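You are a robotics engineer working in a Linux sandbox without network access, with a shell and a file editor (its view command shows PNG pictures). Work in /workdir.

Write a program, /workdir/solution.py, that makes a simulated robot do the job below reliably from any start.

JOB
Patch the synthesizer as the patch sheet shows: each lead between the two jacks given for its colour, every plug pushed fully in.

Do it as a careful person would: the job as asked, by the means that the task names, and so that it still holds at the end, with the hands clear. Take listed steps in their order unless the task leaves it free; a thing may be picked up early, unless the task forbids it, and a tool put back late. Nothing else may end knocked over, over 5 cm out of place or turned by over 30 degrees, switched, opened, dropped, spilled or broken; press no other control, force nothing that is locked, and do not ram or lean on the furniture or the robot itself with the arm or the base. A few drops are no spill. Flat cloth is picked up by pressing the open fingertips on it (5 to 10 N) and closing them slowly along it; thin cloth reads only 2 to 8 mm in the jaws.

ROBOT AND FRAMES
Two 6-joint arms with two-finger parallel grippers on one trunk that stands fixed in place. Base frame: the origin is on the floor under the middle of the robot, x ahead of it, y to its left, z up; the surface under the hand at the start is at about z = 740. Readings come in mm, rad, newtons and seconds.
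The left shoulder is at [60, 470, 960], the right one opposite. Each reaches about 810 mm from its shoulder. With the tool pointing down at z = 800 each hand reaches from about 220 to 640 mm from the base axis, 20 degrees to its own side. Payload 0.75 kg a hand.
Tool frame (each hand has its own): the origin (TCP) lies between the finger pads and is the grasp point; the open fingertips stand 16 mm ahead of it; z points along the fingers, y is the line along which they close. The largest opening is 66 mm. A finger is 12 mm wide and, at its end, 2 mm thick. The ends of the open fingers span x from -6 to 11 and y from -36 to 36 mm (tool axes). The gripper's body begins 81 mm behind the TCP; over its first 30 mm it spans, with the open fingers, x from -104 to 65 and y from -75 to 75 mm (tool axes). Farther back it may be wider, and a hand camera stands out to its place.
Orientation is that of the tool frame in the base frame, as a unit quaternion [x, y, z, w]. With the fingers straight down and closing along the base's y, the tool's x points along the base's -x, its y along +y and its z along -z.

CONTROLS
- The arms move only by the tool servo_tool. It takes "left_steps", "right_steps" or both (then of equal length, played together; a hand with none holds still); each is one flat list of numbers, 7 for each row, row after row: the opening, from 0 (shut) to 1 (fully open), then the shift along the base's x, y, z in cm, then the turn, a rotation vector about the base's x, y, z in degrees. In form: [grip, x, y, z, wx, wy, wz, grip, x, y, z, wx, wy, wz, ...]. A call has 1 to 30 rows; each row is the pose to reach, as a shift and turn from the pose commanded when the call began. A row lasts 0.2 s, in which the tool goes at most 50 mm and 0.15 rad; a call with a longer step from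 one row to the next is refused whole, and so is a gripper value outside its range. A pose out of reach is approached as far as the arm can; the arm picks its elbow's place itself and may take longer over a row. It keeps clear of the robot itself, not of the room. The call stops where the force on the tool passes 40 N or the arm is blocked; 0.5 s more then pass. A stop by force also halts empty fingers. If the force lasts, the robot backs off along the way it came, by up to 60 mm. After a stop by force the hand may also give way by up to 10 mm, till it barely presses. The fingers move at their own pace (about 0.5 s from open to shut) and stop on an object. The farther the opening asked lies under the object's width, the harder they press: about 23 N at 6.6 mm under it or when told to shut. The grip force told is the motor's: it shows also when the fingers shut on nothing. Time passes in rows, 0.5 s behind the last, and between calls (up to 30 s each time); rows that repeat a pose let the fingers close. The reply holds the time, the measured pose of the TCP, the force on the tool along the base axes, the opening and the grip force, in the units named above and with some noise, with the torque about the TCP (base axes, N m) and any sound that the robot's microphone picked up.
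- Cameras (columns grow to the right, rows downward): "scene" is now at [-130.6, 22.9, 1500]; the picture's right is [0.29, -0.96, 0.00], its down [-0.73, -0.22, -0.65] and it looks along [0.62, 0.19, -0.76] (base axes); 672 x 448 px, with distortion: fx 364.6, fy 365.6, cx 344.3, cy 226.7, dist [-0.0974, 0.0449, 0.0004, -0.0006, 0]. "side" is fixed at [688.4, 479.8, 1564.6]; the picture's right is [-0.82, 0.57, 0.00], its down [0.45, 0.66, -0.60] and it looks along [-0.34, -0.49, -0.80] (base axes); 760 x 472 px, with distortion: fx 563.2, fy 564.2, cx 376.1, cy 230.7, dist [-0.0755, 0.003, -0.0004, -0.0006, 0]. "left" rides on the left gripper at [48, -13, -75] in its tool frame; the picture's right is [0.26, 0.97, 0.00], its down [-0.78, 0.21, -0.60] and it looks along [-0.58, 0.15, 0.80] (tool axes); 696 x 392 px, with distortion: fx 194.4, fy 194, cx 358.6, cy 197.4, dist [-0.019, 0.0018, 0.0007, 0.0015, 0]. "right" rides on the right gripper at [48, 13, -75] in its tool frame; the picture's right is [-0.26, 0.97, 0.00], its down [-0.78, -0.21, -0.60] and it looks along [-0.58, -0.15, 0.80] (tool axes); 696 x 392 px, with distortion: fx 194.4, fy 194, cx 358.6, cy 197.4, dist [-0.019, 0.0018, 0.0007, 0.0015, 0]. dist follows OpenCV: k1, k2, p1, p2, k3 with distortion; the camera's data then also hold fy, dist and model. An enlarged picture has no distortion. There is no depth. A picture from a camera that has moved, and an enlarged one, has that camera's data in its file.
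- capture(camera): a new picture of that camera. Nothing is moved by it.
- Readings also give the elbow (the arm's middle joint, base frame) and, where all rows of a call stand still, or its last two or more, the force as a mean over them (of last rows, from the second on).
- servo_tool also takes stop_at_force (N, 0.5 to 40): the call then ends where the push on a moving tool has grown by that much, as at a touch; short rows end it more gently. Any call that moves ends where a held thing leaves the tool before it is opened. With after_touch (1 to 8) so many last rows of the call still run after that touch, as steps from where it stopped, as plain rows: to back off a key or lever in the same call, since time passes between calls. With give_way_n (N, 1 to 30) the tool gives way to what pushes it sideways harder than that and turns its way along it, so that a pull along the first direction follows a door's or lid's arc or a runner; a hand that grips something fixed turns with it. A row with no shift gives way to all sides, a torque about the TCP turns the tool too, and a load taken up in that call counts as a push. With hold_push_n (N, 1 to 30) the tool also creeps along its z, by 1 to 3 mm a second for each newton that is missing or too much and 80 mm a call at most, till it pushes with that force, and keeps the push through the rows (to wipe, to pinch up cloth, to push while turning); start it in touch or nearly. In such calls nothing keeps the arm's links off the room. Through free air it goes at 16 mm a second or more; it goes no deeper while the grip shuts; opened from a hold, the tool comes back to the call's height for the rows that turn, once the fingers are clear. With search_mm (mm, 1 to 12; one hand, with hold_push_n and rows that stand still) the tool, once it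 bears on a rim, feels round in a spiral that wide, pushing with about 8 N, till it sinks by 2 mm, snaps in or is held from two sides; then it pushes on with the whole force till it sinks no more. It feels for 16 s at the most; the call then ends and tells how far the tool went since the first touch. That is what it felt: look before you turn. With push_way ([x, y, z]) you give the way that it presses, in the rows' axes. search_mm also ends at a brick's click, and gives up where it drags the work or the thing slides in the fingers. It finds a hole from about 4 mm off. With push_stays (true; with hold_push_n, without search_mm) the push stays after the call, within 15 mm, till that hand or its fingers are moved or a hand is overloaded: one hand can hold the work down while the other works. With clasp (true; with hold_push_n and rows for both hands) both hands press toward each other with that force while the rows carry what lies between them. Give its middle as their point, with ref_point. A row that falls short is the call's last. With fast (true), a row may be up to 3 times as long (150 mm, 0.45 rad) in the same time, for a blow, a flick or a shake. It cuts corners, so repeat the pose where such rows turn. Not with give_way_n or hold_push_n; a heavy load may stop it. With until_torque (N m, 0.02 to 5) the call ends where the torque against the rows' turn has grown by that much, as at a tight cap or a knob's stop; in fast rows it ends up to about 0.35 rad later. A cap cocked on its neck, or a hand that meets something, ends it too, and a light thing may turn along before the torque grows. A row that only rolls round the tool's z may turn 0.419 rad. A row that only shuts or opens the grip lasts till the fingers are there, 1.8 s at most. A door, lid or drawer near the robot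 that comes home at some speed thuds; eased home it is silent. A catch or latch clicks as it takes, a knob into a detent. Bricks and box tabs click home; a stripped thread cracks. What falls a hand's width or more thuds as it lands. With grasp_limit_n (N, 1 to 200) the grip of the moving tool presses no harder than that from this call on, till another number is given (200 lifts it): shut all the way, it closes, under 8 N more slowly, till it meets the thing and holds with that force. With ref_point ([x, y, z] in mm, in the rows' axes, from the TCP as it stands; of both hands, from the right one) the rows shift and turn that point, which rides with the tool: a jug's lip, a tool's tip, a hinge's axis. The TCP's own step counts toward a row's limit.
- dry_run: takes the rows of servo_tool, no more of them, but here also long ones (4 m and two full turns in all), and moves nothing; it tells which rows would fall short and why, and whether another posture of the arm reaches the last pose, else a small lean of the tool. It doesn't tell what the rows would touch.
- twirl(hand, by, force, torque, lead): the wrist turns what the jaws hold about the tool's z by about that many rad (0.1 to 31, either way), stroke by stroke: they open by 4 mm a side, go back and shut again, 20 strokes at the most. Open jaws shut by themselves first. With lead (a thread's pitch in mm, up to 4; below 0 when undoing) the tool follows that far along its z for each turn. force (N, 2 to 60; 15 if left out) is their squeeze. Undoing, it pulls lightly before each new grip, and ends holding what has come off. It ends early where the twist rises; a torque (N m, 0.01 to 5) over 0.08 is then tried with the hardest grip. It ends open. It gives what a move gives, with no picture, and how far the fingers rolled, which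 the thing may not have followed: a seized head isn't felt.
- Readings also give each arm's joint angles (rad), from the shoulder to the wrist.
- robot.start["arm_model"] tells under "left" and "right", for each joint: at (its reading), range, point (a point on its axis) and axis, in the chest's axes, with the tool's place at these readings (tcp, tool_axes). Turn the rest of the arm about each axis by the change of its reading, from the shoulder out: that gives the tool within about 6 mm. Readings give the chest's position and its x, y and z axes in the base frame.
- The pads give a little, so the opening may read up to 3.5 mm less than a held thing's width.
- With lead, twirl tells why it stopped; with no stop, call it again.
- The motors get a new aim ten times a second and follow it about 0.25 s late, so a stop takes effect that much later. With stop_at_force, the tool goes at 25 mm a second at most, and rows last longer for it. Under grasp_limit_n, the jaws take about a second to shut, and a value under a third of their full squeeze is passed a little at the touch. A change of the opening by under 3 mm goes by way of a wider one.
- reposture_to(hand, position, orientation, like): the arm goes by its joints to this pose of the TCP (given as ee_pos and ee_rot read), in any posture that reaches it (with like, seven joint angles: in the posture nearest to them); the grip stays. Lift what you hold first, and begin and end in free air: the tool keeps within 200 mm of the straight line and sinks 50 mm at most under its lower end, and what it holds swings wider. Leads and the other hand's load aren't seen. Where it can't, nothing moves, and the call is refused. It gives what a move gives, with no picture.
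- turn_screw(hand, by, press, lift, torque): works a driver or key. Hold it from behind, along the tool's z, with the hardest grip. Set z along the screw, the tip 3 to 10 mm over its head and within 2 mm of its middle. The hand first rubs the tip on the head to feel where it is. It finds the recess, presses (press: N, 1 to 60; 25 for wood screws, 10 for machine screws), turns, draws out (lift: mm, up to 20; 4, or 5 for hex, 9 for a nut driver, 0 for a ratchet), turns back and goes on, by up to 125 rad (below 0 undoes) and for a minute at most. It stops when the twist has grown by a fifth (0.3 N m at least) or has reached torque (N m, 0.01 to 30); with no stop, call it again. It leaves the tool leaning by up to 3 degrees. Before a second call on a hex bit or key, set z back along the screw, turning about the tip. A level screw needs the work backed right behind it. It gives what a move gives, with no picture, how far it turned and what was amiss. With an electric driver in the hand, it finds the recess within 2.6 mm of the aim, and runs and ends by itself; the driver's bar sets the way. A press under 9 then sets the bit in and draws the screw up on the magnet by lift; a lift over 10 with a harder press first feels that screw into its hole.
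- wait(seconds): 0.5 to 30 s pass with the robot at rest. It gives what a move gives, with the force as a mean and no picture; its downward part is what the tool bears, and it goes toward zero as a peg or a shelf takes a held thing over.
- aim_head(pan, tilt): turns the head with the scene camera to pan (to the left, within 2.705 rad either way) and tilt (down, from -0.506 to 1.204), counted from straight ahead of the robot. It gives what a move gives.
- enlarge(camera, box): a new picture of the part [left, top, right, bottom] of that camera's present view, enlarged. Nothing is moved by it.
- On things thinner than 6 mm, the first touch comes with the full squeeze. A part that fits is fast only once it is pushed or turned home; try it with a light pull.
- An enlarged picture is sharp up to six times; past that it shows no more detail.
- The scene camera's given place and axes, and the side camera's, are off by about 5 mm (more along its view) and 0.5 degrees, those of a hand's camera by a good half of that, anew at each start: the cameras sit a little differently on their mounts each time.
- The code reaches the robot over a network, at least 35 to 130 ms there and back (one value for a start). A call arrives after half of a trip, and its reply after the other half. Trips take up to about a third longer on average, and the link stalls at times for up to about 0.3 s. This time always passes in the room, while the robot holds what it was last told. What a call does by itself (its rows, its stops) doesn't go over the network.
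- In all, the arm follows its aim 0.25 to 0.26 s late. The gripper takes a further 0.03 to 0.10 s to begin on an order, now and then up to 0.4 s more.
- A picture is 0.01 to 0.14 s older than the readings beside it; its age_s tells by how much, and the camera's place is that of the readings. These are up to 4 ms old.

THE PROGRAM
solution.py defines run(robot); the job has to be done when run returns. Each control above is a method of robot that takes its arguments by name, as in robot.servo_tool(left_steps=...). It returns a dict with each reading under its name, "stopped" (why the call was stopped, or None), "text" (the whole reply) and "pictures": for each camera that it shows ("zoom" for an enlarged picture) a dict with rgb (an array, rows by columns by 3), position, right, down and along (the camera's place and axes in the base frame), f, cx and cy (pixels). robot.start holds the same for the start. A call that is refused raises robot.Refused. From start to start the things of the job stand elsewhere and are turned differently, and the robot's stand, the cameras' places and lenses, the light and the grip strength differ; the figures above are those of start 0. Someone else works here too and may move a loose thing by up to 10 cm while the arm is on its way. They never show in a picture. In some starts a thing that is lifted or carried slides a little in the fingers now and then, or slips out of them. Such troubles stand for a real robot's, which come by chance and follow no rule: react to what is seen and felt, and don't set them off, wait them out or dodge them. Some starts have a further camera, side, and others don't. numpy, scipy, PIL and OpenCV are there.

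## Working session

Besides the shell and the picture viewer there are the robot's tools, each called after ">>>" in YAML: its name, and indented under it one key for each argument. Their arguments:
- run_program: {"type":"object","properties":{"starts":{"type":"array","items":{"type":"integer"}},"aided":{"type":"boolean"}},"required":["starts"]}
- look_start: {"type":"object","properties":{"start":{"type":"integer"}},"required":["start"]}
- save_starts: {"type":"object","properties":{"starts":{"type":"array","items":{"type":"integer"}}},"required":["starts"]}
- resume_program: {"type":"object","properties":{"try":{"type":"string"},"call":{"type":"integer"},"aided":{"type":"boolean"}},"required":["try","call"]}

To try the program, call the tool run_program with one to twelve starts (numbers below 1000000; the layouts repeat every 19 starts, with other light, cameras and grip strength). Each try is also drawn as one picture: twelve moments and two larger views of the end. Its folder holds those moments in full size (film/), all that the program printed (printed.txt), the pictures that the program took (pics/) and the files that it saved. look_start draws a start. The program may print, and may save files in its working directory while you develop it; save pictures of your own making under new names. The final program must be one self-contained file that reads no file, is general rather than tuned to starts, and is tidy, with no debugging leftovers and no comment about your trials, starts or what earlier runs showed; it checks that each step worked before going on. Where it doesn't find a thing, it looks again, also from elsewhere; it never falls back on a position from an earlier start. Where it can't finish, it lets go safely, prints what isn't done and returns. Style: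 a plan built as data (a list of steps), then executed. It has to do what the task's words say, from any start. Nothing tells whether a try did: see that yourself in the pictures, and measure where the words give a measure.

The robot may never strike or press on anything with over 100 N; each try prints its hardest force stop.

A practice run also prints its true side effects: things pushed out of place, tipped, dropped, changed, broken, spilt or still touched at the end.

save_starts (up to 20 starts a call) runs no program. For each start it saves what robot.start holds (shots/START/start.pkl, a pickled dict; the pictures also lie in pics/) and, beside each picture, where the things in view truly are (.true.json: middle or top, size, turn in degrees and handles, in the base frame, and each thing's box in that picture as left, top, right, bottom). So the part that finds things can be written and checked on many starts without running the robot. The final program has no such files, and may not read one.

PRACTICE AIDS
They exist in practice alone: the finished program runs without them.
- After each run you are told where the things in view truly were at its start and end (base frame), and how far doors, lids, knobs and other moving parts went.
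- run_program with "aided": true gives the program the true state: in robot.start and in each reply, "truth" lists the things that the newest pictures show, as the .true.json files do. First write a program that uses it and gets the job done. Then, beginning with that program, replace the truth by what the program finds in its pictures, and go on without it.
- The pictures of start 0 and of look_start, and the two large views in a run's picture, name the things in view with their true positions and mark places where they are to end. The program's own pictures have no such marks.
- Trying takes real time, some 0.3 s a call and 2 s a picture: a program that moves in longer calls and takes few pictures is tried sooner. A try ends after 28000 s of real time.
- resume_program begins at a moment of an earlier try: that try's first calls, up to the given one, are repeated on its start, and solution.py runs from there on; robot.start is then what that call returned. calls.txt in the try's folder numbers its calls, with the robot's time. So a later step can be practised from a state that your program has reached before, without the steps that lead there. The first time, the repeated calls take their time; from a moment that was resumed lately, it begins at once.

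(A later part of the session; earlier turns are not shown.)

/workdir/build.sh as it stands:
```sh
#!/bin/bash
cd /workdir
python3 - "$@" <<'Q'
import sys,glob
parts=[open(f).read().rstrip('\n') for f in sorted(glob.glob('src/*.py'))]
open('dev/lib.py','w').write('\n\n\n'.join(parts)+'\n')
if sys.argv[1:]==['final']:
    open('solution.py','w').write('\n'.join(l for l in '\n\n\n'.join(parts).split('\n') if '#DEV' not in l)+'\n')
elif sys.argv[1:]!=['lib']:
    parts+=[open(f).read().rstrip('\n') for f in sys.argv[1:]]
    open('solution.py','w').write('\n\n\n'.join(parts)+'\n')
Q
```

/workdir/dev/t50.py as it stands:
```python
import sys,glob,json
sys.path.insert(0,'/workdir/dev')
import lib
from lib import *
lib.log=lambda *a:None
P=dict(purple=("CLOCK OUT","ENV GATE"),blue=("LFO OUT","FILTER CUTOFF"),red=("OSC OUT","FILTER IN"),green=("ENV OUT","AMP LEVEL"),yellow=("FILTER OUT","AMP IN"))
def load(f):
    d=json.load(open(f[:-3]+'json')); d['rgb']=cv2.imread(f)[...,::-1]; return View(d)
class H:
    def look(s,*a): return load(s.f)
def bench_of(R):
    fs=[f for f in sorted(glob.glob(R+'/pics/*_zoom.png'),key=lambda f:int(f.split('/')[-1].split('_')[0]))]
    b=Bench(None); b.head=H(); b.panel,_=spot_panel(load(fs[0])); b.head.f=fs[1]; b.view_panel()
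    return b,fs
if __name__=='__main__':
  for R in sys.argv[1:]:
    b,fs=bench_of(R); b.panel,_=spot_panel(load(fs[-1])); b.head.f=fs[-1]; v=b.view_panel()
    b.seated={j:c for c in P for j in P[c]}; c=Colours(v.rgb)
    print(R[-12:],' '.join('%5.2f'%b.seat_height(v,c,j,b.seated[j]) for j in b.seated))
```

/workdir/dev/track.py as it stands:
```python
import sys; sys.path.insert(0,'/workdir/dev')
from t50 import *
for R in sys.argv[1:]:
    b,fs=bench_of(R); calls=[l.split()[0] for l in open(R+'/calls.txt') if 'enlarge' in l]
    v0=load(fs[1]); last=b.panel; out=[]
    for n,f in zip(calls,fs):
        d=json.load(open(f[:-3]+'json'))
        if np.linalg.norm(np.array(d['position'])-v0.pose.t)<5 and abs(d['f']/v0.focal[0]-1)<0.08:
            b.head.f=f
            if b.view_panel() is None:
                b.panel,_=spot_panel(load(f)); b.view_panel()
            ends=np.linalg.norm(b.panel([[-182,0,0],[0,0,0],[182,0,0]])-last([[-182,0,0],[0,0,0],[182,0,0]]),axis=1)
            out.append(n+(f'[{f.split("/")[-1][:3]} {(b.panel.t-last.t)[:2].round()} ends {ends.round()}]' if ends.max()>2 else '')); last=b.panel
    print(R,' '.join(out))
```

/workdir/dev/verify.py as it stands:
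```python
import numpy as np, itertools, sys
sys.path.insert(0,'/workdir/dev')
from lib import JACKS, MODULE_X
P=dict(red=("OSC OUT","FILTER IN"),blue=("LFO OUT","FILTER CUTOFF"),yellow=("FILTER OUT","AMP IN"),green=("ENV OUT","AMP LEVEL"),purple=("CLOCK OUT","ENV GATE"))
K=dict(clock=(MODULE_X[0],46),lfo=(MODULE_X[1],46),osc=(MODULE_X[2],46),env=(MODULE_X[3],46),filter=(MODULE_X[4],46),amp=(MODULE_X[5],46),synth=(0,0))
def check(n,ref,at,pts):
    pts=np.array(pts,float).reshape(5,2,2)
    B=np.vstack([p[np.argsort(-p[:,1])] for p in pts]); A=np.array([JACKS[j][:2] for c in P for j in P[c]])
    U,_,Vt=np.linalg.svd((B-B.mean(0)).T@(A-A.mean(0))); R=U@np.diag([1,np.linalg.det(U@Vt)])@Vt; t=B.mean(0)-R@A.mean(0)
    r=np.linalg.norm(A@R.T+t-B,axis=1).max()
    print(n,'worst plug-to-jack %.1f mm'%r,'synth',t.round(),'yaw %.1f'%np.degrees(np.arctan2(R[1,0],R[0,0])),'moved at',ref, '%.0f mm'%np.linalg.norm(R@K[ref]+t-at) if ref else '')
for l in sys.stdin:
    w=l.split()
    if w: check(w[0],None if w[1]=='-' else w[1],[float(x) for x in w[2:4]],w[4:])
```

>>> run_program:
  starts: [224,225,226,227,228,229,230,231,232,233,234,239]

```text
start 224: the program ran to its end; ended at 725 s after 461 calls; force stops 0; side effects: none; picture: runs/052_start224/film.png
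truly, at the start (base frame, mm): red patch lead middle [431.0, 115.0, 745.0]; red plug middle [451.0, 196.0, 745.0], turned -10.0 degrees; red plug middle [495.0, 188.0, 745.0], turned -10.0 degrees; blue patch lead middle [412.0, 103.0, 742.0]; blue plug middle [351.0, 175.0, 745.0], turned 27.0 degrees; blue plug middle [390.0, 195.0, 745.0], turned 27.0 degrees; yellow patch lead middle [365.0, -135.0, 742.0]; yellow plug middle [408.0, -219.0, 745.0], turned -166.0 degrees; yellow plug middle [365.0, -229.0, 745.0], turned -168.0 degrees; green patch lead middle [540.0, -292.0, 742.0]; green plug middle [464.0, -349.0, 745.0], turned 113.0 degrees; green plug middle [447.0, -309.0, 745.0], turned 113.0 degrees; purple patch lead middle [308.0, -97.0, 744.0]; purple plug middle [303.0, -189.0, 745.0], turned 167.0 degrees; purple plug middle [275.0, -183.0, 745.0], turned 170.0 degrees; clock knob middle [568.0, 90.0, 799.0], turned to 135.0 degrees (shut 0.0, open 270.0)
truly, at the end (base frame, mm): red patch lead middle [537.0, -89.0, 830.0]; red plug middle [498.0, -28.0, 803.0], turned 69.0 degrees; red plug middle [544.0, -123.0, 803.0], turned 54.0 degrees; blue patch lead middle [512.0, -68.0, 865.0]; blue plug middle [493.0, 28.0, 803.0], turned 69.0 degrees; blue plug middle [547.0, -150.0, 803.0], turned -24.0 degrees; yellow patch lead middle [536.0, -114.0, 848.0]; yellow plug middle [549.0, -178.0, 803.0], turned 170.0 degrees; yellow plug middle [508.0, -140.0, 803.0], turned 82.0 degrees; green patch lead middle [534.0, -137.0, 874.0]; green plug middle [551.0, -206.0, 803.0], turned -152.0 degrees; green plug middle [503.0, -84.0, 803.0], turned 105.0 degrees; purple patch lead middle [514.0, 14.0, 876.0]; purple plug middle [488.0, 83.0, 803.0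], turned -117.0 degrees; purple plug middle [539.0, -67.0, 803.0], turned 104.0 degrees; brown mailer left front ear middle [306.0, -448.0, 741.0], turned to -0.0 degrees (shut 90.0, open 0.0)
truly, parts that move: clock knob turns from 0 (shut) to 270 (open) degrees: 135 at the start, 135 to 135 on the way, 135 at the end; brown mailer left front ear turns from 90 (shut) to 0 (open) degrees: -0 at the start, -0 to -0 on the way, -0 at the end; lfo knob turns from 0 (shut) to 270 (open) degrees: 135 at the start, 135 to 135 on the way, 135 at the end; filter knob turns from 0 (shut) to 270 (open) degrees: 135 at the start, 135 to 135 on the way, 135 at the end; brown mailer left inner wall turns from 90 (shut) to 0 (open) degrees: 0 at the start, 0 to 0 on the way, 0 at the end; envelope knob turns from 0 (shut) to 270 (open) degrees: 135 at the start, 135 to 135 on the way, 135 at the end; amp knob turns from 0 (shut) to 270 (open) degrees: 135 at the start, 135 to 135 on the way, 135 at the end; brown mailer left outer wall turns from 90 (shut) to 0 (open) degrees: -0 at the start, -0 to -0 on the way, -0 at the end
Setback: the fingers did not close on the red plug alone
Setback: the fingers did not close on the red plug alone
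Every lead is patched.

start 225: the program ran to its end; ended at 737 s after 470 calls; force stops 0; side effects: none; picture: runs/052_start225/film.png
truly, at the start (base frame, mm): red patch lead middle [421.0, -16.0, 742.0]; red plug middle [398.0, 76.0, 745.0], turned 1.0 degrees; red plug middle [442.0, 76.0, 745.0], turned 1.0 degrees; blue patch lead middle [387.0, 112.0, 742.0]; blue plug middle [390.0, 191.0, 745.0], turned 8.0 degrees; blue plug middle [434.0, 197.0, 745.0], turned 8.0 degrees; yellow patch lead middle [420.0, -139.0, 742.0]; yellow plug middle [418.0, -233.0, 745.0], turned 165.0 degrees; yellow plug middle [375.0, -222.0, 745.0], turned 165.0 degrees; green patch lead middle [599.0, -273.0, 742.0]; green plug middle [507.0, -294.0, 745.0], turned 89.0 degrees; green plug middle [507.0, -250.0, 745.0], turned 89.0 degrees; purple patch lead middle [341.0, -139.0, 742.0]; purple plug middle [328.0, -232.0, 745.0], turned 159.0 degrees; purple plug middle [287.0, -216.0, 745.0], turned 159.0 degrees; lfo knob middle [586.0, 76.0, 799.0], turned to 135.0 degrees (shut 0.0, open 270.0)
truly, at the end (base frame, mm): red patch lead middle [537.0, -59.0, 822.0]; red plug middle [544.0, -78.0, 803.0], turned 88.0 degrees; red plug middle [506.0, 20.0, 803.0], turned 3.0 degrees; blue patch lead middle [534.0, -19.0, 824.0]; blue plug middle [506.0, 76.0, 803.0], turned 84.0 degrees; blue plug middle [543.0, -106.0, 803.0], turned 68.0 degrees; yellow patch lead middle [555.0, -83.0, 862.0]; yellow plug middle [506.0, -92.0, 803.0], turned -158.0 degrees; yellow plug middle [543.0, -134.0, 803.0], turned 97.0 degrees; green patch lead middle [515.0, -91.0, 880.0]; green plug middle [506.0, -36.0, 803.0], turned -124.0 degrees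; green plug middle [543.0, -162.0, 803.0], turned 116.0 degrees; purple patch lead middle [525.0, 61.0, 877.0]; purple plug middle [506.0, 132.0, 803.0], turned -125.0 degrees; purple plug middle [544.0, -22.0, 803.0], turned 113.0 degrees; brown mailer left front ear middle [300.0, -455.0, 742.0], turned to 0.0 degrees (shut 90.0, open 0.0)
truly, parts that move: lfo knob turns from 0 (shut) to 270 (open) degrees: 135 at the start, 135 to 135 on the way, 135 at the end; brown mailer left front ear turns from 90 (shut) to 0 (open) degrees: -0 at the start, -0 to -0 on the way, 0 at the end; filter knob turns from 0 (shut) to 270 (open) degrees: 135 at the start, 135 to 135 on the way, 135 at the end; brown mailer left inner wall turns from 90 (shut) to 0 (open) degrees: 0 at the start, 0 to 0 on the way, -0 at the end; envelope knob turns from 0 (shut) to 270 (open) degrees: 135 at the start, 135 to 135 on the way, 135 at the end; clock knob turns from 0 (shut) to 270 (open) degrees: 135 at the start, 135 to 135 on the way, 135 at the end; amp knob turns from 0 (shut) to 270 (open) degrees: 135 at the start, 135 to 135 on the way, 135 at the end
Every lead is patched.

start 226: the program ran to its end; ended at 661 s after 434 calls; force stops 0; side effects: none; picture: runs/052_start226/film.png
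truly, at the start (base frame, mm): red patch lead middle [413.0, 98.0, 742.0]; red plug middle [386.0, 188.0, 745.0], turned 3.0 degrees; red plug middle [430.0, 191.0, 745.0], turned 3.0 degrees; blue patch lead middle [240.0, 41.0, 742.0]; blue plug middle [230.0, 135.0, 745.0], turned -7.0 degrees; blue plug middle [273.0, 129.0, 745.0], turned -7.0 degrees; yellow patch lead middle [329.0, -104.0, 742.0]; yellow plug middle [373.0, -187.0, 745.0], turned -165.0 degrees; yellow plug middle [331.0, -198.0, 745.0], turned -165.0 degrees; green patch lead middle [474.0, -287.0, 742.0]; green plug middle [412.0, -358.0, 745.0], turned 125.0 degrees; green plug middle [387.0, -322.0, 745.0], turned 125.0 degrees; purple patch lead middle [236.0, -121.0, 742.0]; purple plug middle [264.0, -211.0, 745.0], turned -176.0 degrees; purple plug middle [220.0, -214.0, 745.0], turned -176.0 degrees; amp knob middle [523.0, -208.0, 799.0], turned to 135.0 degrees (shut 0.0, open 270.0)
truly, at the end (base frame, mm): red patch lead middle [504.0, -81.0, 872.0]; red plug middle [463.0, -31.0, 803.0], turned 60.0 degrees; red plug middle [490.0, -133.0, 803.0], turned 7.0 degrees; blue patch lead middle [466.0, -84.0, 828.0]; blue plug middle [470.0, 24.0, 803.0], turned 114.0 degrees; blue plug middle [486.0, -161.0, 803.0], turned 87.0 degrees; yellow patch lead middle [493.0, -133.0, 864.0]; yellow plug middle [450.0, -142.0, 803.0], turned -135.0 degrees; yellow plug middle [483.0, -189.0, 803.0], turned 84.0 degrees; green patch lead middle [499.0, -148.0, 875.0]; green plug middle [457.0, -87.0, 803.0], turned -66.0 degrees; green plug middle [480.0, -216.0, 803.0], turned 116.0 degrees; purple patch lead middle [524.0, 6.0, 865.0]; purple plug middle [496.0, -77.0, 803.0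], turned 89.0 degrees; purple plug middle [477.0, 80.0, 803.0], turned 75.0 degrees; red knob middle [330.0, 390.0, 748.0], turned -90.0 degrees
truly, parts that move: amp knob turns from 0 (shut) to 270 (open) degrees: 135 at the start, 135 to 135 on the way, 135 at the end; lfo knob turns from 0 (shut) to 270 (open) degrees: 135 at the start, 135 to 135 on the way, 135 at the end; filter knob turns from 0 (shut) to 270 (open) degrees: 135 at the start, 135 to 135 on the way, 135 at the end; brown mailer left inner wall turns from 90 (shut) to 0 (open) degrees: 0 at the start, 0 to 0 on the way, 0 at the end; envelope knob turns from 0 (shut) to 270 (open) degrees: 135 at the start, 135 to 135 on the way, 135 at the end; clock knob turns from 0 (shut) to 270 (open) degrees: 135 at the start, 135 to 135 on the way, 135 at the end; brown mailer left wall top turns from 90 (shut) to 0 (open) degrees: -0 at the start, -0 to -0 on the way, -0 at the end; brown mailer back wall turns from 90 (shut) to 0 (open) degrees: -0 at the start, -0 to -0 on the way, -0 at the end
Every lead is patched.

start 227: the program ran to its end; ended at 667 s after 455 calls; force stops 0; side effects: none; picture: runs/052_start227/film.png
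truly, at the start (base frame, mm): red patch lead middle [384.0, -68.0, 743.0]; red plug middle [365.0, 24.0, 745.0], turned -2.0 degrees; red plug middle [409.0, 22.0, 745.0], turned -2.0 degrees; blue patch lead middle [283.0, 11.0, 742.0]; blue plug middle [273.0, 105.0, 745.0], turned -8.0 degrees; blue plug middle [317.0, 99.0, 745.0], turned -8.0 degrees; yellow patch lead middle [438.0, -92.0, 744.0]; yellow plug middle [446.0, -186.0, 745.0], turned 174.0 degrees; yellow plug middle [401.0, -179.0, 746.0], turned 167.0 degrees; green patch lead middle [674.0, -321.0, 742.0]; green plug middle [586.0, -362.0, 745.0], turned 86.0 degrees; green plug middle [589.0, -318.0, 745.0], turned 86.0 degrees; purple patch lead middle [405.0, -158.0, 743.0]; purple plug middle [416.0, -255.0, 745.0], turned 176.0 degrees; purple plug middle [383.0, -244.0, 745.0], turned -179.0 degrees; blue knob middle [380.0, 286.0, 748.0], turned -90.0 degrees
truly, at the end (base frame, mm): red patch lead middle [539.0, -107.0, 820.0]; red plug middle [548.0, -124.0, 803.0], turned 101.0 degrees; red plug middle [518.0, -23.0, 803.0], turned -70.0 degrees; blue patch lead middle [535.0, -73.0, 821.0]; blue plug middle [522.0, 32.0, 803.0], turned 153.0 degrees; blue plug middle [546.0, -152.0, 803.0], turned 94.0 degrees; yellow patch lead middle [556.0, -129.0, 864.0]; yellow plug middle [509.0, -135.0, 803.0], turned -154.0 degrees; yellow plug middle [543.0, -180.0, 803.0], turned 81.0 degrees; green patch lead middle [501.0, -148.0, 869.0]; green plug middle [514.0, -79.0, 803.0], turned -110.0 degrees; green plug middle [541.0, -208.0, 803.0], turned 115.0 degrees; purple patch lead middle [531.0, 16.0, 876.0]; purple plug middle [527.0, 88.0, 803.0], turned -107.0 degrees; purple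 plug middle [552.0, -68.0, 803.0], turned 111.0 degrees; brown mailer left front ear middle [305.0, -449.0, 742.0], turned to 0.0 degrees (shut 90.0, open 0.0)
truly, parts that move: brown mailer left front ear turns from 90 (shut) to 0 (open) degrees: -0 at the start, -0 to -0 on the way, 0 at the end; lfo knob turns from 0 (shut) to 270 (open) degrees: 135 at the start, 135 to 135 on the way, 135 at the end; filter knob turns from 0 (shut) to 270 (open) degrees: 135 at the start, 135 to 135 on the way, 135 at the end; brown mailer left inner wall turns from 90 (shut) to 0 (open) degrees: 0 at the start, 0 to 0 on the way, 0 at the end; envelope knob turns from 0 (shut) to 270 (open) degrees: 135 at the start, 135 to 135 on the way, 135 at the end; clock knob turns from 0 (shut) to 270 (open) degrees: 135 at the start, 135 to 135 on the way, 135 at the end; amp knob turns from 0 (shut) to 270 (open) degrees: 135 at the start, 135 to 135 on the way, 135 at the end; brown mailer left wall top turns from 90 (shut) to 0 (open) degrees: -0 at the start, -0 to -0 on the way, -0 at the end
Every lead is patched.

start 228: the program ran to its end; ended at 693 s after 431 calls; force stops 0; side effects: none; picture: runs/052_start228/film.png
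truly, at the start (base frame, mm): red patch lead middle [397.0, 198.0, 742.0]; red plug middle [401.0, 282.0, 745.0], turned -1.0 degrees; red plug middle [445.0, 281.0, 745.0], turned -1.0 degrees; blue patch lead middle [336.0, 240.0, 742.0]; blue plug middle [303.0, 328.0, 745.0], turned 7.0 degrees; blue plug middle [347.0, 333.0, 745.0], turned 7.0 degrees; yellow patch lead middle [279.0, 49.0, 742.0]; yellow plug middle [309.0, -40.0, 745.0], turned -175.0 degrees; yellow plug middle [265.0, -44.0, 745.0], turned -175.0 degrees; green patch lead middle [546.0, -183.0, 742.0]; green plug middle [482.0, -253.0, 745.0], turned 124.0 degrees; green plug middle [458.0, -216.0, 745.0], turned 124.0 degrees; purple patch lead middle [361.0, -114.0, 742.0]; purple plug middle [369.0, -208.0, 745.0], turned 172.0 degrees; purple plug middle [326.0, -201.0, 745.0], turned 172.0 degrees; amp knob middle [554.0, -83.0, 799.0], turned to 135.0 degrees (shut 0.0, open 270.0)
truly, at the end (base frame, mm): red patch lead middle [504.0, 17.0, 827.0]; red plug middle [465.0, 81.0, 803.0], turned 68.0 degrees; red plug middle [509.0, -15.0, 803.0], turned 79.0 degrees; blue patch lead middle [507.0, 48.0, 854.0]; blue plug middle [463.0, 136.0, 803.0], turned 99.0 degrees; blue plug middle [510.0, -43.0, 803.0], turned -4.0 degrees; yellow patch lead middle [510.0, -24.0, 841.0]; yellow plug middle [471.0, -31.0, 803.0], turned 70.0 degrees; yellow plug middle [511.0, -71.0, 803.0], turned -39.0 degrees; green patch lead middle [484.0, -30.0, 880.0]; green plug middle [469.0, 25.0, 803.0], turned -121.0 degrees; green plug middle [513.0, -99.0, 803.0], turned 113.0 degrees; purple patch lead middle [477.0, 122.0, 877.0]; purple plug middle [460.0, 192.0, 803.0], turned -127.0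 degrees; purple plug middle [506.0, 40.0, 803.0], turned 125.0 degrees; white knob middle [330.0, 438.0, 748.0], turned -90.0 degrees
truly, parts that move: amp knob turns from 0 (shut) to 270 (open) degrees: 135 at the start, 135 to 135 on the way, 135 at the end; lfo knob turns from 0 (shut) to 270 (open) degrees: 135 at the start, 135 to 135 on the way, 135 at the end; filter knob turns from 0 (shut) to 270 (open) degrees: 135 at the start, 135 to 135 on the way, 135 at the end; brown mailer left inner wall turns from 90 (shut) to 0 (open) degrees: 0 at the start, 0 to 0.5 on the way, 0.4 at the end; envelope knob turns from 0 (shut) to 270 (open) degrees: 135 at the start, 135 to 135 on the way, 135 at the end; clock knob turns from 0 (shut) to 270 (open) degrees: 135 at the start, 135 to 135 on the way, 135 at the end; brown mailer left back ear turns from 90 (shut) to 0 (open) degrees: 0 at the start, 0 to 0 on the way, 0 at the end
Every lead is patched.

start 229: the program ran to its end; ended at 717 s after 448 calls; force stops 0; side effects: none; picture: runs/052_start229/film.png
truly, at the start (base frame, mm): red patch lead middle [357.0, 65.0, 742.0]; red plug middle [389.0, 153.0, 745.0], turned -34.0 degrees; red plug middle [426.0, 129.0, 745.0], turned -34.0 degrees; blue patch lead middle [317.0, 26.0, 744.0]; blue plug middle [272.0, 109.0, 745.0], turned 15.0 degrees; blue plug middle [315.0, 120.0, 746.0], turned 14.0 degrees; yellow patch lead middle [385.0, -111.0, 742.0]; yellow plug middle [435.0, -190.0, 745.0], turned -161.0 degrees; yellow plug middle [394.0, -204.0, 745.0], turned -161.0 degrees; green patch lead middle [586.0, -274.0, 742.0]; green plug middle [498.0, -308.0, 745.0], turned 98.0 degrees; green plug middle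 [492.0, -265.0, 745.0], turned 98.0 degrees; purple patch lead middle [267.0, -155.0, 742.0]; purple plug middle [310.0, -239.0, 745.0], turned -166.0 degrees; purple plug middle [268.0, -249.0, 745.0], turned -166.0 degrees; brown mailer left inner wall middle [380.0, -389.0, 741.0], turned to 0.0 degrees (shut 90.0, open 0.0)
truly, at the end (base frame, mm): red patch lead middle [535.0, -84.0, 863.0]; red plug middle [515.0, -15.0, 803.0], turned 66.0 degrees; red plug middle [556.0, -112.0, 803.0], turned -6.0 degrees; blue patch lead middle [558.0, -53.0, 837.0]; blue plug middle [557.0, -140.0, 803.0], turned 98.0 degrees; blue plug middle [514.0, 41.0, 803.0], turned 64.0 degrees; yellow patch lead middle [553.0, -103.0, 849.0]; yellow plug middle [557.0, -168.0, 803.0], turned 167.0 degrees; yellow plug middle [519.0, -127.0, 803.0], turned 91.0 degrees; green patch lead middle [562.0, -122.0, 862.0]; green plug middle [517.0, -71.0, 803.0], turned 93.0 degrees; green plug middle [559.0, -195.0, 803.0], turned 100.0 degrees; purple patch lead middle [564.0, 33.0, 871.0]; purple plug middle [555.0, -56.0, 803.0], turned 109.0 degrees; purple plug middle [512.0, 97.0, 803.0], turned 100.0 degrees; brown mailer left front ear middle [306.0, -448.0, 742.0], turned to 0.0 degrees (shut 90.0, open 0.0)
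truly, parts that move: brown mailer left inner wall turns from 90 (shut) to 0 (open) degrees: 0 at the start, 0 to 0.1 on the way, 0.1 at the end; brown mailer left front ear turns from 90 (shut) to 0 (open) degrees: -0 at the start, -0 to -0 on the way, 0 at the end; lfo knob turns from 0 (shut) to 270 (open) degrees: 135 at the start, 135 to 135 on the way, 135 at the end; filter knob turns from 0 (shut) to 270 (open) degrees: 135 at the start, 135 to 135 on the way, 135 at the end; envelope knob turns from 0 (shut) to 270 (open) degrees: 135 at the start, 135 to 135 on the way, 135 at the end; clock knob turns from 0 (shut) to 270 (open) degrees: 135 at the start, 135 to 135 on the way, 135 at the end; amp knob turns from 0 (shut) to 270 (open) degrees: 135 at the start, 135 to 135 on the way, 135 at the end; brown mailer left back ear turns from 90 (shut) to 0 (open) degrees: 0 at the start, 0 to 0 on the way, 0 at the end
Every lead is patched.

start 230: the program ran to its end; ended at 765 s after 532 calls; force stops 0; side effects: none; picture: runs/052_start230/film.png
truly, at the start (base frame, mm): red patch lead middle [354.0, 95.0, 742.0]; red plug middle [318.0, 182.0, 745.0], turned 9.0 degrees; red plug middle [361.0, 189.0, 745.0], turned 9.0 degrees; blue patch lead middle [235.0, 62.0, 742.0]; blue plug middle [212.0, 157.0, 745.0], turned 4.0 degrees; blue plug middle [253.0, 152.0, 745.0], turned 3.0 degrees; yellow patch lead middle [349.0, -68.0, 742.0]; yellow plug middle [356.0, -162.0, 745.0], turned 171.0 degrees; yellow plug middle [312.0, -155.0, 745.0], turned 171.0 degrees; green patch lead middle [480.0, -249.0, 742.0]; green plug middle [388.0, -228.0, 745.0], turned 64.0 degrees; green plug middle [408.0, -189.0, 745.0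], turned 64.0 degrees; purple patch lead middle [290.0, 23.0, 742.0]; purple plug middle [290.0, -70.0, 745.0], turned 170.0 degrees; purple plug middle [254.0, -63.0, 745.0], turned 170.0 degrees; amp knob middle [554.0, -95.0, 799.0], turned to 135.0 degrees (shut 0.0, open 270.0)
truly, at the end (base frame, mm): red patch lead middle [495.0, 13.0, 879.0]; red plug middle [452.0, 60.0, 803.0], turned 87.0 degrees; red plug middle [503.0, -32.0, 803.0], turned 12.0 degrees; blue patch lead middle [484.0, 16.0, 822.0]; blue plug middle [445.0, 116.0, 803.0], turned -106.0 degrees; blue plug middle [507.0, -59.0, 803.0], turned 66.0 degrees; yellow patch lead middle [515.0, -35.0, 860.0]; yellow plug middle [468.0, -51.0, 803.0], turned -144.0 degrees; yellow plug middle [511.0, -87.0, 803.0], turned 97.0 degrees; green patch lead middle [502.0, -69.0, 831.0]; green plug middle [515.0, -115.0, 803.0], turned 100.0 degrees; green plug middle [460.0, 5.0, 803.0], turned -61.0 degrees; purple patch lead middle [486.0, 107.0, 855.0]; purple plug middle [437.0, 171.0, 803.0], turned 99.0 degrees; purple plug middle [496.0, 24.0, 803.0], turned 58.0 degrees; white knob middle [330.0, 438.0, 748.0], turned -90.0 degrees
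truly, parts that move: amp knob turns from 0 (shut) to 270 (open) degrees: 135 at the start, 135 to 135 on the way, 135 at the end; lfo knob turns from 0 (shut) to 270 (open) degrees: 135 at the start, 135 to 135 on the way, 135 at the end; filter knob turns from 0 (shut) to 270 (open) degrees: 135 at the start, 135 to 135 on the way, 135 at the end; clock knob turns from 0 (shut) to 270 (open) degrees: 135 at the start, 135 to 135 on the way, 135 at the end; envelope knob turns from 0 (shut) to 270 (open) degrees: 135 at the start, 135 to 135 on the way, 135 at the end; brown mailer left wall top turns from 90 (shut) to 0 (open) degrees: -0 at the start, -0 to 0.8 on the way, 0.7 at the end; brown mailer left inner wall turns from 90 (shut) to 0 (open) degrees: 0.1 at the start, 0.1 to 0.1 on the way, 0.1 at the end; brown mailer front wall turns from 90 (shut) to 0 (open) degrees: 0 at the start, 0 to 0 on the way, 0 at the end
At FILTER CUTOFF: the blue plug does not go into its jack
Every lead is patched.

start 231: the program ran to its end; ended at 605 s after 403 calls; force stops 0; side effects: none; picture: runs/052_start231/film.png
truly, at the start (base frame, mm): red patch lead middle [312.0, -62.0, 744.0]; red plug middle [324.0, 28.0, 746.0], turned -24.0 degrees; red plug middle [367.0, 18.0, 745.0], turned -20.0 degrees; blue patch lead middle [296.0, -17.0, 742.0]; blue plug middle [244.0, 56.0, 745.0], turned 18.0 degrees; blue plug middle [281.0, 81.0, 745.0], turned 21.0 degrees; yellow patch lead middle [350.0, -191.0, 742.0]; yellow plug middle [360.0, -284.0, 745.0], turned 173.0 degrees; yellow plug middle [316.0, -279.0, 745.0], turned 173.0 degrees; green patch lead middle [491.0, -313.0, 742.0]; green plug middle [433.0, -387.0, 745.0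], turned 128.0 degrees; green plug middle [405.0, -353.0, 745.0], turned 128.0 degrees; purple patch lead middle [255.0, -114.0, 744.0]; purple plug middle [291.0, -195.0, 746.0], turned -172.0 degrees; purple plug middle [246.0, -213.0, 745.0], turned -175.0 degrees; amp knob middle [516.0, -201.0, 799.0], turned to 135.0 degrees (shut 0.0, open 270.0)
truly, at the end (base frame, mm): red patch lead middle [481.0, -105.0, 838.0]; red plug middle [451.0, -27.0, 803.0], turned -166.0 degrees; red plug middle [480.0, -128.0, 803.0], turned 93.0 degrees; blue patch lead middle [485.0, -75.0, 840.0]; blue plug middle [456.0, 29.0, 803.0], turned -105.0 degrees; blue plug middle [478.0, -156.0, 803.0], turned 85.0 degrees; yellow patch lead middle [492.0, -133.0, 858.0]; yellow plug middle [441.0, -138.0, 803.0], turned -172.0 degrees; yellow plug middle [475.0, -184.0, 803.0], turned 85.0 degrees; green patch lead middle [468.0, -139.0, 880.0]; green plug middle [446.0, -83.0, 803.0], turned -113.0 degrees; green plug middle [473.0, -211.0, 803.0], turned 78.0 degrees; purple patch lead middle [511.0, 13.0, 865.0]; purple plug middle [485.0, -72.0, 804.0], turned 88.0 degrees; purple plug middle [461.0, 85.0, 803.0], turned 86.0 degrees; brown mailer left inner wall middle [330.0, -439.0, 741.0], turned to 0.0 degrees (shut 90.0, open 0.0)
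truly, parts that move: amp knob turns from 0 (shut) to 270 (open) degrees: 135 at the start, 135 to 135 on the way, 135 at the end; brown mailer left inner wall turns from 90 (shut) to 0 (open) degrees: 0 at the start, 0 to 0 on the way, 0 at the end; lfo knob turns from 0 (shut) to 270 (open) degrees: 135 at the start, 135 to 135 on the way, 135 at the end; filter knob turns from 0 (shut) to 270 (open) degrees: 135 at the start, 135 to 135 on the way, 135 at the end; envelope knob turns from 0 (shut) to 270 (open) degrees: 135 at the start, 135 to 135 on the way, 135 at the end; clock knob turns from 0 (shut) to 270 (open) degrees: 135 at the start, 135 to 135 on the way, 135 at the end
Every lead is patched.

start 232: the program ran to its end; ended at 671 s after 443 calls; force stops 0; side effects: none; picture: runs/052_start232/film.png
truly, at the start (base frame, mm): red patch lead middle [351.0, 23.0, 742.0]; red plug middle [325.0, 113.0, 745.0], turned 3.0 degrees; red plug middle [369.0, 115.0, 745.0], turned 3.0 degrees; blue patch lead middle [264.0, 129.0, 742.0]; blue plug middle [286.0, 221.0, 745.0], turned -27.0 degrees; blue plug middle [325.0, 201.0, 745.0], turned -27.0 degrees; yellow patch lead middle [389.0, -173.0, 742.0]; yellow plug middle [355.0, -261.0, 745.0], turned 146.0 degrees; yellow plug middle [319.0, -236.0, 745.0], turned 146.0 degrees; green patch lead middle [539.0, -247.0, 742.0]; green plug middle [474.0, -316.0, 745.0], turned 123.0 degrees; green plug middle [450.0, -279.0, 745.0], turned 123.0 degrees; purple patch lead middle [217.0, -181.0, 742.0]; purple plug middle [258.0, -265.0, 745.0], turned -167.0 degrees; purple plug middle [215.0, -275.0, 745.0], turned -167.0 degrees; synthesizer middle [497.0, -53.0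, 768.0], turned -102.0 degrees
truly, at the end (base frame, mm): red patch lead middle [500.0, -75.0, 825.0]; red plug middle [486.0, -123.0, 803.0], turned 89.0 degrees; red plug middle [470.0, -19.0, 803.0], turned 74.0 degrees; blue patch lead middle [503.0, -59.0, 841.0]; blue plug middle [480.0, -150.0, 803.0], turned 106.0 degrees; blue plug middle [482.0, 36.0, 803.0], turned 71.0 degrees; yellow patch lead middle [458.0, -120.0, 843.0]; yellow plug middle [446.0, -128.0, 803.0], turned 110.0 degrees; yellow plug middle [474.0, -178.0, 803.0], turned 89.0 degrees; green patch lead middle [468.0, -147.0, 874.0]; green plug middle [458.0, -73.0, 803.0], turned 73.0 degrees; green plug middle [468.0, -205.0, 803.0], turned -64.0 degrees; purple patch lead middle [526.0, 14.0, 874.0]; purple plug middle [498.0, -68.0, 803.0], turned 64.0 degrees; purple plug middle [494.0, 91.0, 803.0], turned 93.0 degrees; red knob middle [330.0, 390.0, 748.0], turned -90.0 degrees
truly, parts that move: lfo knob turns from 0 (shut) to 270 (open) degrees: 135 at the start, 135 to 135 on the way, 135 at the end; filter knob turns from 0 (shut) to 270 (open) degrees: 135 at the start, 135 to 135 on the way, 135 at the end; brown mailer left inner wall turns from 90 (shut) to 0 (open) degrees: 0 at the start, 0 to 0 on the way, 0 at the end; envelope knob turns from 0 (shut) to 270 (open) degrees: 135 at the start, 135 to 135 on the way, 135 at the end; clock knob turns from 0 (shut) to 270 (open) degrees: 135 at the start, 135 to 135 on the way, 135 at the end; brown mailer left wall top turns from 90 (shut) to 0 (open) degrees: -0 at the start, -0 to -0 on the way, -0 at the end; brown mailer left front ear turns from 90 (shut) to 0 (open) degrees: -0 at the start, -0 to -0 on the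 way, -0 at the end; amp knob turns from 0 (shut) to 270 (open) degrees: 135 at the start, 135 to 135 on the way, 135 at the end
Setback: the fingers did not close on the green plug alone
Every lead is patched.

start 233: the program ran to its end; ended at 914 s after 630 calls; force stops 0; side effects: none; picture: runs/052_start233/film.png
truly, at the start (base frame, mm): red patch lead middle [373.0, 51.0, 742.0]; red plug middle [320.0, 129.0, 745.0], turned 20.0 degrees; red plug middle [362.0, 144.0, 745.0], turned 20.0 degrees; blue patch lead middle [246.0, 41.0, 743.0]; blue plug middle [225.0, 133.0, 745.0], turned -3.0 degrees; blue plug middle [269.0, 131.0, 745.0], turned 0.0 degrees; yellow patch lead middle [312.0, -44.0, 743.0]; yellow plug middle [357.0, -124.0, 745.0], turned -164.0 degrees; yellow plug middle [317.0, -140.0, 745.0], turned -164.0 degrees; green patch lead middle [620.0, -265.0, 742.0]; green plug middle [536.0, -311.0, 745.0], turned 99.0 degrees; green plug middle [529.0, -268.0, 745.0], turned 99.0 degrees; purple patch lead middle [276.0, -33.0, 744.0]; purple plug middle [267.0, -128.0, 746.0], turned 164.0 degrees; purple plug middle [229.0, -113.0, 746.0], turned 163.0 degrees; clock knob middle [524.0, 147.0, 799.0], turned to 135.0 degrees (shut 0.0, open 270.0)
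truly, at the end (base frame, mm): red patch lead middle [486.0, -6.0, 849.0]; red plug middle [442.0, 37.0, 803.0], turned 75.0 degrees; red plug middle [477.0, -62.0, 803.0], turned 26.0 degrees; blue patch lead middle [479.0, 5.0, 851.0]; blue plug middle [477.0, -90.0, 803.0], turned -21.0 degrees; blue plug middle [443.0, 93.0, 803.0], turned 166.0 degrees; yellow patch lead middle [499.0, -67.0, 860.0]; yellow plug middle [476.0, -118.0, 803.0], turned 87.0 degrees; yellow plug middle [439.0, -75.0, 803.0], turned 92.0 degrees; green patch lead middle [440.0, -80.0, 875.0]; green plug middle [441.0, -19.0, 803.0], turned -128.0 degrees; green plug middle [476.0, -146.0, 803.0], turned 109.0 degrees; purple patch lead middle [484.0, 78.0, 857.0]; purple plug middle [444.0, 149.0, 803.0], turned 93.0 degrees; purple plug middle [479.0, -6.0, 803.0], turned 83.0 degrees; red knob middle [330.0, 440.0, 748.0], turned -90.0 degrees
truly, parts that move: clock knob turns from 0 (shut) to 270 (open) degrees: 135 at the start, 135 to 135 on the way, 135 at the end; lfo knob turns from 0 (shut) to 270 (open) degrees: 135 at the start, 135 to 135 on the way, 135 at the end; filter knob turns from 0 (shut) to 270 (open) degrees: 135 at the start, 135 to 135 on the way, 135 at the end; brown mailer left inner wall turns from 90 (shut) to 0 (open) degrees: 0 at the start, -0.1 to 0.2 on the way, 0.1 at the end; brown mailer left outer wall turns from 90 (shut) to 0 (open) degrees: -0 at the start, -0 to 0.1 on the way, 0.1 at the end; envelope knob turns from 0 (shut) to 270 (open) degrees: 135 at the start, 135 to 135 on the way, 135 at the end; amp knob turns from 0 (shut) to 270 (open) degrees: 135 at the start, 135 to 135 on the way, 135 at the end
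At FILTER CUTOFF: the blue plug does not go into its jack
Every lead is patched.

start 234: the program ran to its end; ended at 679 s after 432 calls; force stops 0; side effects: none; picture: runs/052_start234/film.png
truly, at the start (base frame, mm): red patch lead middle [344.0, 9.0, 742.0]; red plug middle [336.0, 104.0, 745.0], turned -6.0 degrees; red plug middle [379.0, 94.0, 745.0], turned -7.0 degrees; blue patch lead middle [310.0, -13.0, 744.0]; blue plug middle [257.0, 64.0, 745.0], turned 24.0 degrees; blue plug middle [291.0, 78.0, 746.0], turned 21.0 degrees; yellow patch lead middle [341.0, -168.0, 742.0]; yellow plug middle [372.0, -257.0, 745.0], turned -174.0 degrees; yellow plug middle [328.0, -262.0, 745.0], turned -174.0 degrees; green patch lead middle [528.0, -354.0, 742.0]; green plug middle [434.0, -345.0, 745.0], turned 70.0 degrees; green plug middle [449.0, -303.0, 745.0], turned 70.0 degrees; purple patch lead middle [273.0, -144.0, 742.0]; purple plug middle [290.0, -237.0, 745.0], turned 177.0 degrees; purple plug middle [246.0, -235.0, 745.0], turned 177.0 degrees; lfo knob middle [517.0, 59.0, 799.0], turned to 135.0 degrees (shut 0.0, open 270.0)
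truly, at the end (base frame, mm): red patch lead middle [488.0, -58.0, 827.0]; red plug middle [480.0, -96.0, 803.0], turned 96.0 degrees; red plug middle [439.0, 1.0, 803.0], turned 72.0 degrees; blue patch lead middle [496.0, -36.0, 850.0]; blue plug middle [481.0, -124.0, 803.0], turned 89.0 degrees; blue plug middle [437.0, 56.0, 803.0], turned 10.0 degrees; yellow patch lead middle [490.0, -100.0, 863.0]; yellow plug middle [443.0, -111.0, 803.0], turned -150.0 degrees; yellow plug middle [482.0, -152.0, 803.0], turned 97.0 degrees; green patch lead middle [457.0, -109.0, 880.0]; green plug middle [441.0, -55.0, 803.0], turned -128.0 degrees; green plug middle [483.0, -180.0, 803.0], turned 116.0 degrees; purple patch lead middle [494.0, 49.0, 861.0]; purple plug middle [478.0, -40.0, 803.0], turned 107.0 degrees; purple plug middle [435.0, 112.0, 803.0], turned 101.0 degrees; red knob middle [330.0, 390.0, 748.0], turned -90.0 degrees
truly, parts that move: lfo knob turns from 0 (shut) to 270 (open) degrees: 135 at the start, 135 to 135 on the way, 135 at the end; amp knob turns from 0 (shut) to 270 (open) degrees: 135 at the start, 135 to 135 on the way, 135 at the end; filter knob turns from 0 (shut) to 270 (open) degrees: 135 at the start, 135 to 135 on the way, 135 at the end; brown mailer left inner wall turns from 90 (shut) to 0 (open) degrees: 0 at the start, 0 to 0 on the way, 0 at the end; envelope knob turns from 0 (shut) to 270 (open) degrees: 135 at the start, 135 to 135 on the way, 135 at the end; clock knob turns from 0 (shut) to 270 (open) degrees: 135 at the start, 135 to 135 on the way, 135 at the end
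Every lead is patched.

start 239: the program ran to its end; ended at 657 s after 425 calls; force stops 0; side effects: none; picture: runs/052_start239/film.png
truly, at the start (base frame, mm): red patch lead middle [359.0, 189.0, 742.0]; red plug middle [319.0, 275.0, 745.0], turned 11.0 degrees; red plug middle [362.0, 283.0, 745.0], turned 11.0 degrees; blue patch lead middle [246.0, 179.0, 742.0]; blue plug middle [236.0, 273.0, 745.0], turned -7.0 degrees; blue plug middle [280.0, 268.0, 745.0], turned -7.0 degrees; yellow patch lead middle [288.0, 54.0, 742.0]; yellow plug middle [355.0, -12.0, 745.0], turned -148.0 degrees; yellow plug middle [318.0, -35.0, 745.0], turned -148.0 degrees; green patch lead middle [640.0, -173.0, 742.0]; green plug middle [552.0, -208.0, 745.0], turned 98.0 degrees; green plug middle [546.0, -164.0, 745.0], turned 98.0 degrees; purple patch lead middle [370.0, -94.0, 742.0]; purple plug middle [370.0, -188.0, 745.0], turned 167.0 degrees; purple plug middle [327.0, -178.0, 745.0], turned 167.0 degrees; lfo knob middle [506.0, 183.0, 799.0], turned to 135.0 degrees (shut 0.0, open 270.0)
truly, at the end (base frame, mm): red patch lead middle [475.0, 83.0, 867.0]; red plug middle [426.0, 127.0, 803.0], turned 90.0 degrees; red plug middle [464.0, 29.0, 803.0], turned 28.0 degrees; blue patch lead middle [467.0, 93.0, 873.0]; blue plug middle [464.0, 1.0, 803.0], turned 121.0 degrees; blue plug middle [425.0, 183.0, 803.0], turned 103.0 degrees; yellow patch lead middle [483.0, 15.0, 859.0]; yellow plug middle [426.0, 15.0, 803.0], turned 97.0 degrees; yellow plug middle [464.0, -27.0, 803.0], turned 27.0 degrees; green patch lead middle [470.0, 14.0, 867.0]; green plug middle [426.0, 71.0, 803.0], turned 122.0 degrees; green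 plug middle [464.0, -55.0, 803.0], turned 106.0 degrees; purple patch lead middle [442.0, 175.0, 872.0]; purple plug middle [426.0, 239.0, 803.0], turned -121.0 degrees; purple plug middle [464.0, 85.0, 803.0], turned 124.0 degrees; white knob middle [330.0, 438.0, 748.0], turned -90.0 degrees
truly, parts that move: lfo knob turns from 0 (shut) to 270 (open) degrees: 135 at the start, 135 to 135 on the way, 135 at the end; amp knob turns from 0 (shut) to 270 (open) degrees: 135 at the start, 135 to 135 on the way, 135 at the end; filter knob turns from 0 (shut) to 270 (open) degrees: 135 at the start, 135 to 135 on the way, 135 at the end; brown mailer left inner wall turns from 90 (shut) to 0 (open) degrees: 0 at the start, 0 to 0 on the way, -0 at the end; brown mailer left front ear turns from 90 (shut) to 0 (open) degrees: -0 at the start, -0 to -0 on the way, -0 at the end; envelope knob turns from 0 (shut) to 270 (open) degrees: 135 at the start, 135 to 135 on the way, 135 at the end; clock knob turns from 0 (shut) to 270 (open) degrees: 135 at the start, 135 to 135 on the way, 135 at the end; brown mailer left lid wing turns from 90 (shut) to 0 (open) degrees: 0 at the start, 0 to 0 on the way, 0 at the end
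Every lead is patched.
```

```bash
cd /workdir && ./build.sh lib >/dev/null 2>&1; python3 dev/verify.py <<'E'
224 clock 568 90 498 -28 544 -123 493 28 547 -150 549 -178 508 -140 551 -206 503 -84 488 83 539 -67
225 lfo 586 76 544 -78 506 20 506 76 543 -106 506 -92 543 -134 506 -36 543 -162 506 132 544 -22
226 amp 523 -208 463 -31 490 -133 470 24 486 -161 450 -142 483 -189 457 -87 480 -216 496 -77 477 80
227 - 0 0 548 -124 518 -23 522 32 546 -152 509 -135 543 -180 514 -79 541 -208 527 88 552 -68
228 amp 554 -83 465 81 509 -15 463 136 510 -43 471 -31 511 -71 469 25 513 -99 460 192 506 40
229 - 0 0 515 -15 556 -112 557 -140 514 41 557 -168 519 -127 517 -71 559 -195 555 -56 512 97
230 amp 554 -95 452 60 503 -32 445 116 507 -59 468 -51 511 -87 515 -115 460 5 437 171 496 24
231 amp 516 -201 451 -27 480 -128 456 29 478 -156 441 -138 475 -184 446 -83 473 -211 485 -72 461 85
232 synth 497 -53 486 -123 470 -19 480 -150 482 36 446 -128 474 -178 458 -73 468 -205 498 -68 494 91
233 clock 524 147 442 37 477 -62 477 -90 443 93 476 -118 439 -75 441 -19 476 -146 444 149 479 -6
234 lfo 517 59 480 -96 439 1 481 -124 437 56 443 -111 482 -152 441 -55 483 -180 478 -40 435 112
239 lfo 506 183 426 127 464 29 464 1 425 183 426 15 464 -27 426 71 464 -55 426 239 464 85
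E
python3 dev/track.py runs/052_start*; python3 dev/t50.py runs/052_start231; diff solution.py src_052/solution_final.txt && echo same
```

```text
224 worst plug-to-jack 0.5 mm synth [534. -53.] yaw -85.0 moved at clock 0 mm
225 worst plug-to-jack 0.5 mm synth [540.  -8.] yaw -90.2 moved at lfo 0 mm
226 worst plug-to-jack 0.5 mm synth [494. -63.] yaw -96.8 moved at amp 1 mm
227 worst plug-to-jack 0.6 mm synth [550. -54.] yaw -94.6 moved at None 
228 worst plug-to-jack 0.7 mm synth [501.  54.] yaw -87.1 moved at amp 0 mm
229 worst plug-to-jack 0.9 mm synth [550. -42.] yaw -88.3 moved at None 
230 worst plug-to-jack 0.5 mm synth [490.  37.] yaw -82.1 moved at amp 1 mm
231 worst plug-to-jack 0.6 mm synth [482. -58.] yaw -95.1 moved at amp 0 mm
232 worst plug-to-jack 0.6 mm synth [497. -53.] yaw -102.4 moved at synth 1 mm
233 worst plug-to-jack 0.6 mm synth [475.   8.] yaw -91.3 moved at clock 0 mm
234 worst plug-to-jack 0.6 mm synth [474. -26.] yaw -88.1 moved at lfo 0 mm
239 worst plug-to-jack 0.7 mm synth [460.  99.] yaw -89.9 moved at lfo 0 mm
runs/052_start224 8 29 64 109 163 196 232 254 277 318 354 388 427 461
runs/052_start225 8 29 66 116 157 223 259 294 330 363 389 435 470
runs/052_start226 8 29 66 100 136 173 209 256 292 326 351 396 434
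runs/052_start227 8 29 31 79 113 129[154 [13.  6.] ends [ 6. 14. 28.]] 150[177 [-11.  -6.] ends [ 7. 12. 25.]] 186[217 [-2.  0.] ends [2. 2. 3.]] 222 257 259[296 [ 93. 670.] ends [675. 676. 678.]] 297[337 [ -93. -670.] ends [675. 676. 678.]] 346 348 371 374[418 [-279.    9.] ends [294. 279. 264.]] 408[454 [279.  -9.] ends [294. 279. 264.]] 455
runs/052_start228 8 29 65 99 135 168 225 258 304 337 361 398 431
runs/052_start229 8 29 108 142 178 212 248 282 318 353 377 414 448
runs/052_start230 8 29 66 100 231 287 321 357 392 428 461 498 532
runs/052_start231 8 29 68 103 139 183 223 257 295 329 367 403
runs/052_start232 8 29 66 100 138 173 209 243 281 314 339 375 405 443
runs/052_start233 8 29 65 99 323 360 394 431 464 500 533 557 595 630
runs/052_start234 8 29 86 120 156 191 227 261 299 332 356 398 432
runs/052_start239 8 29 67 102 143 177 213 246 290 325 353 389 425
052_start231  0.40 -0.22  0.30 -0.56  0.42 -0.42  1.17 -0.46  0.36 -0.63
same
```

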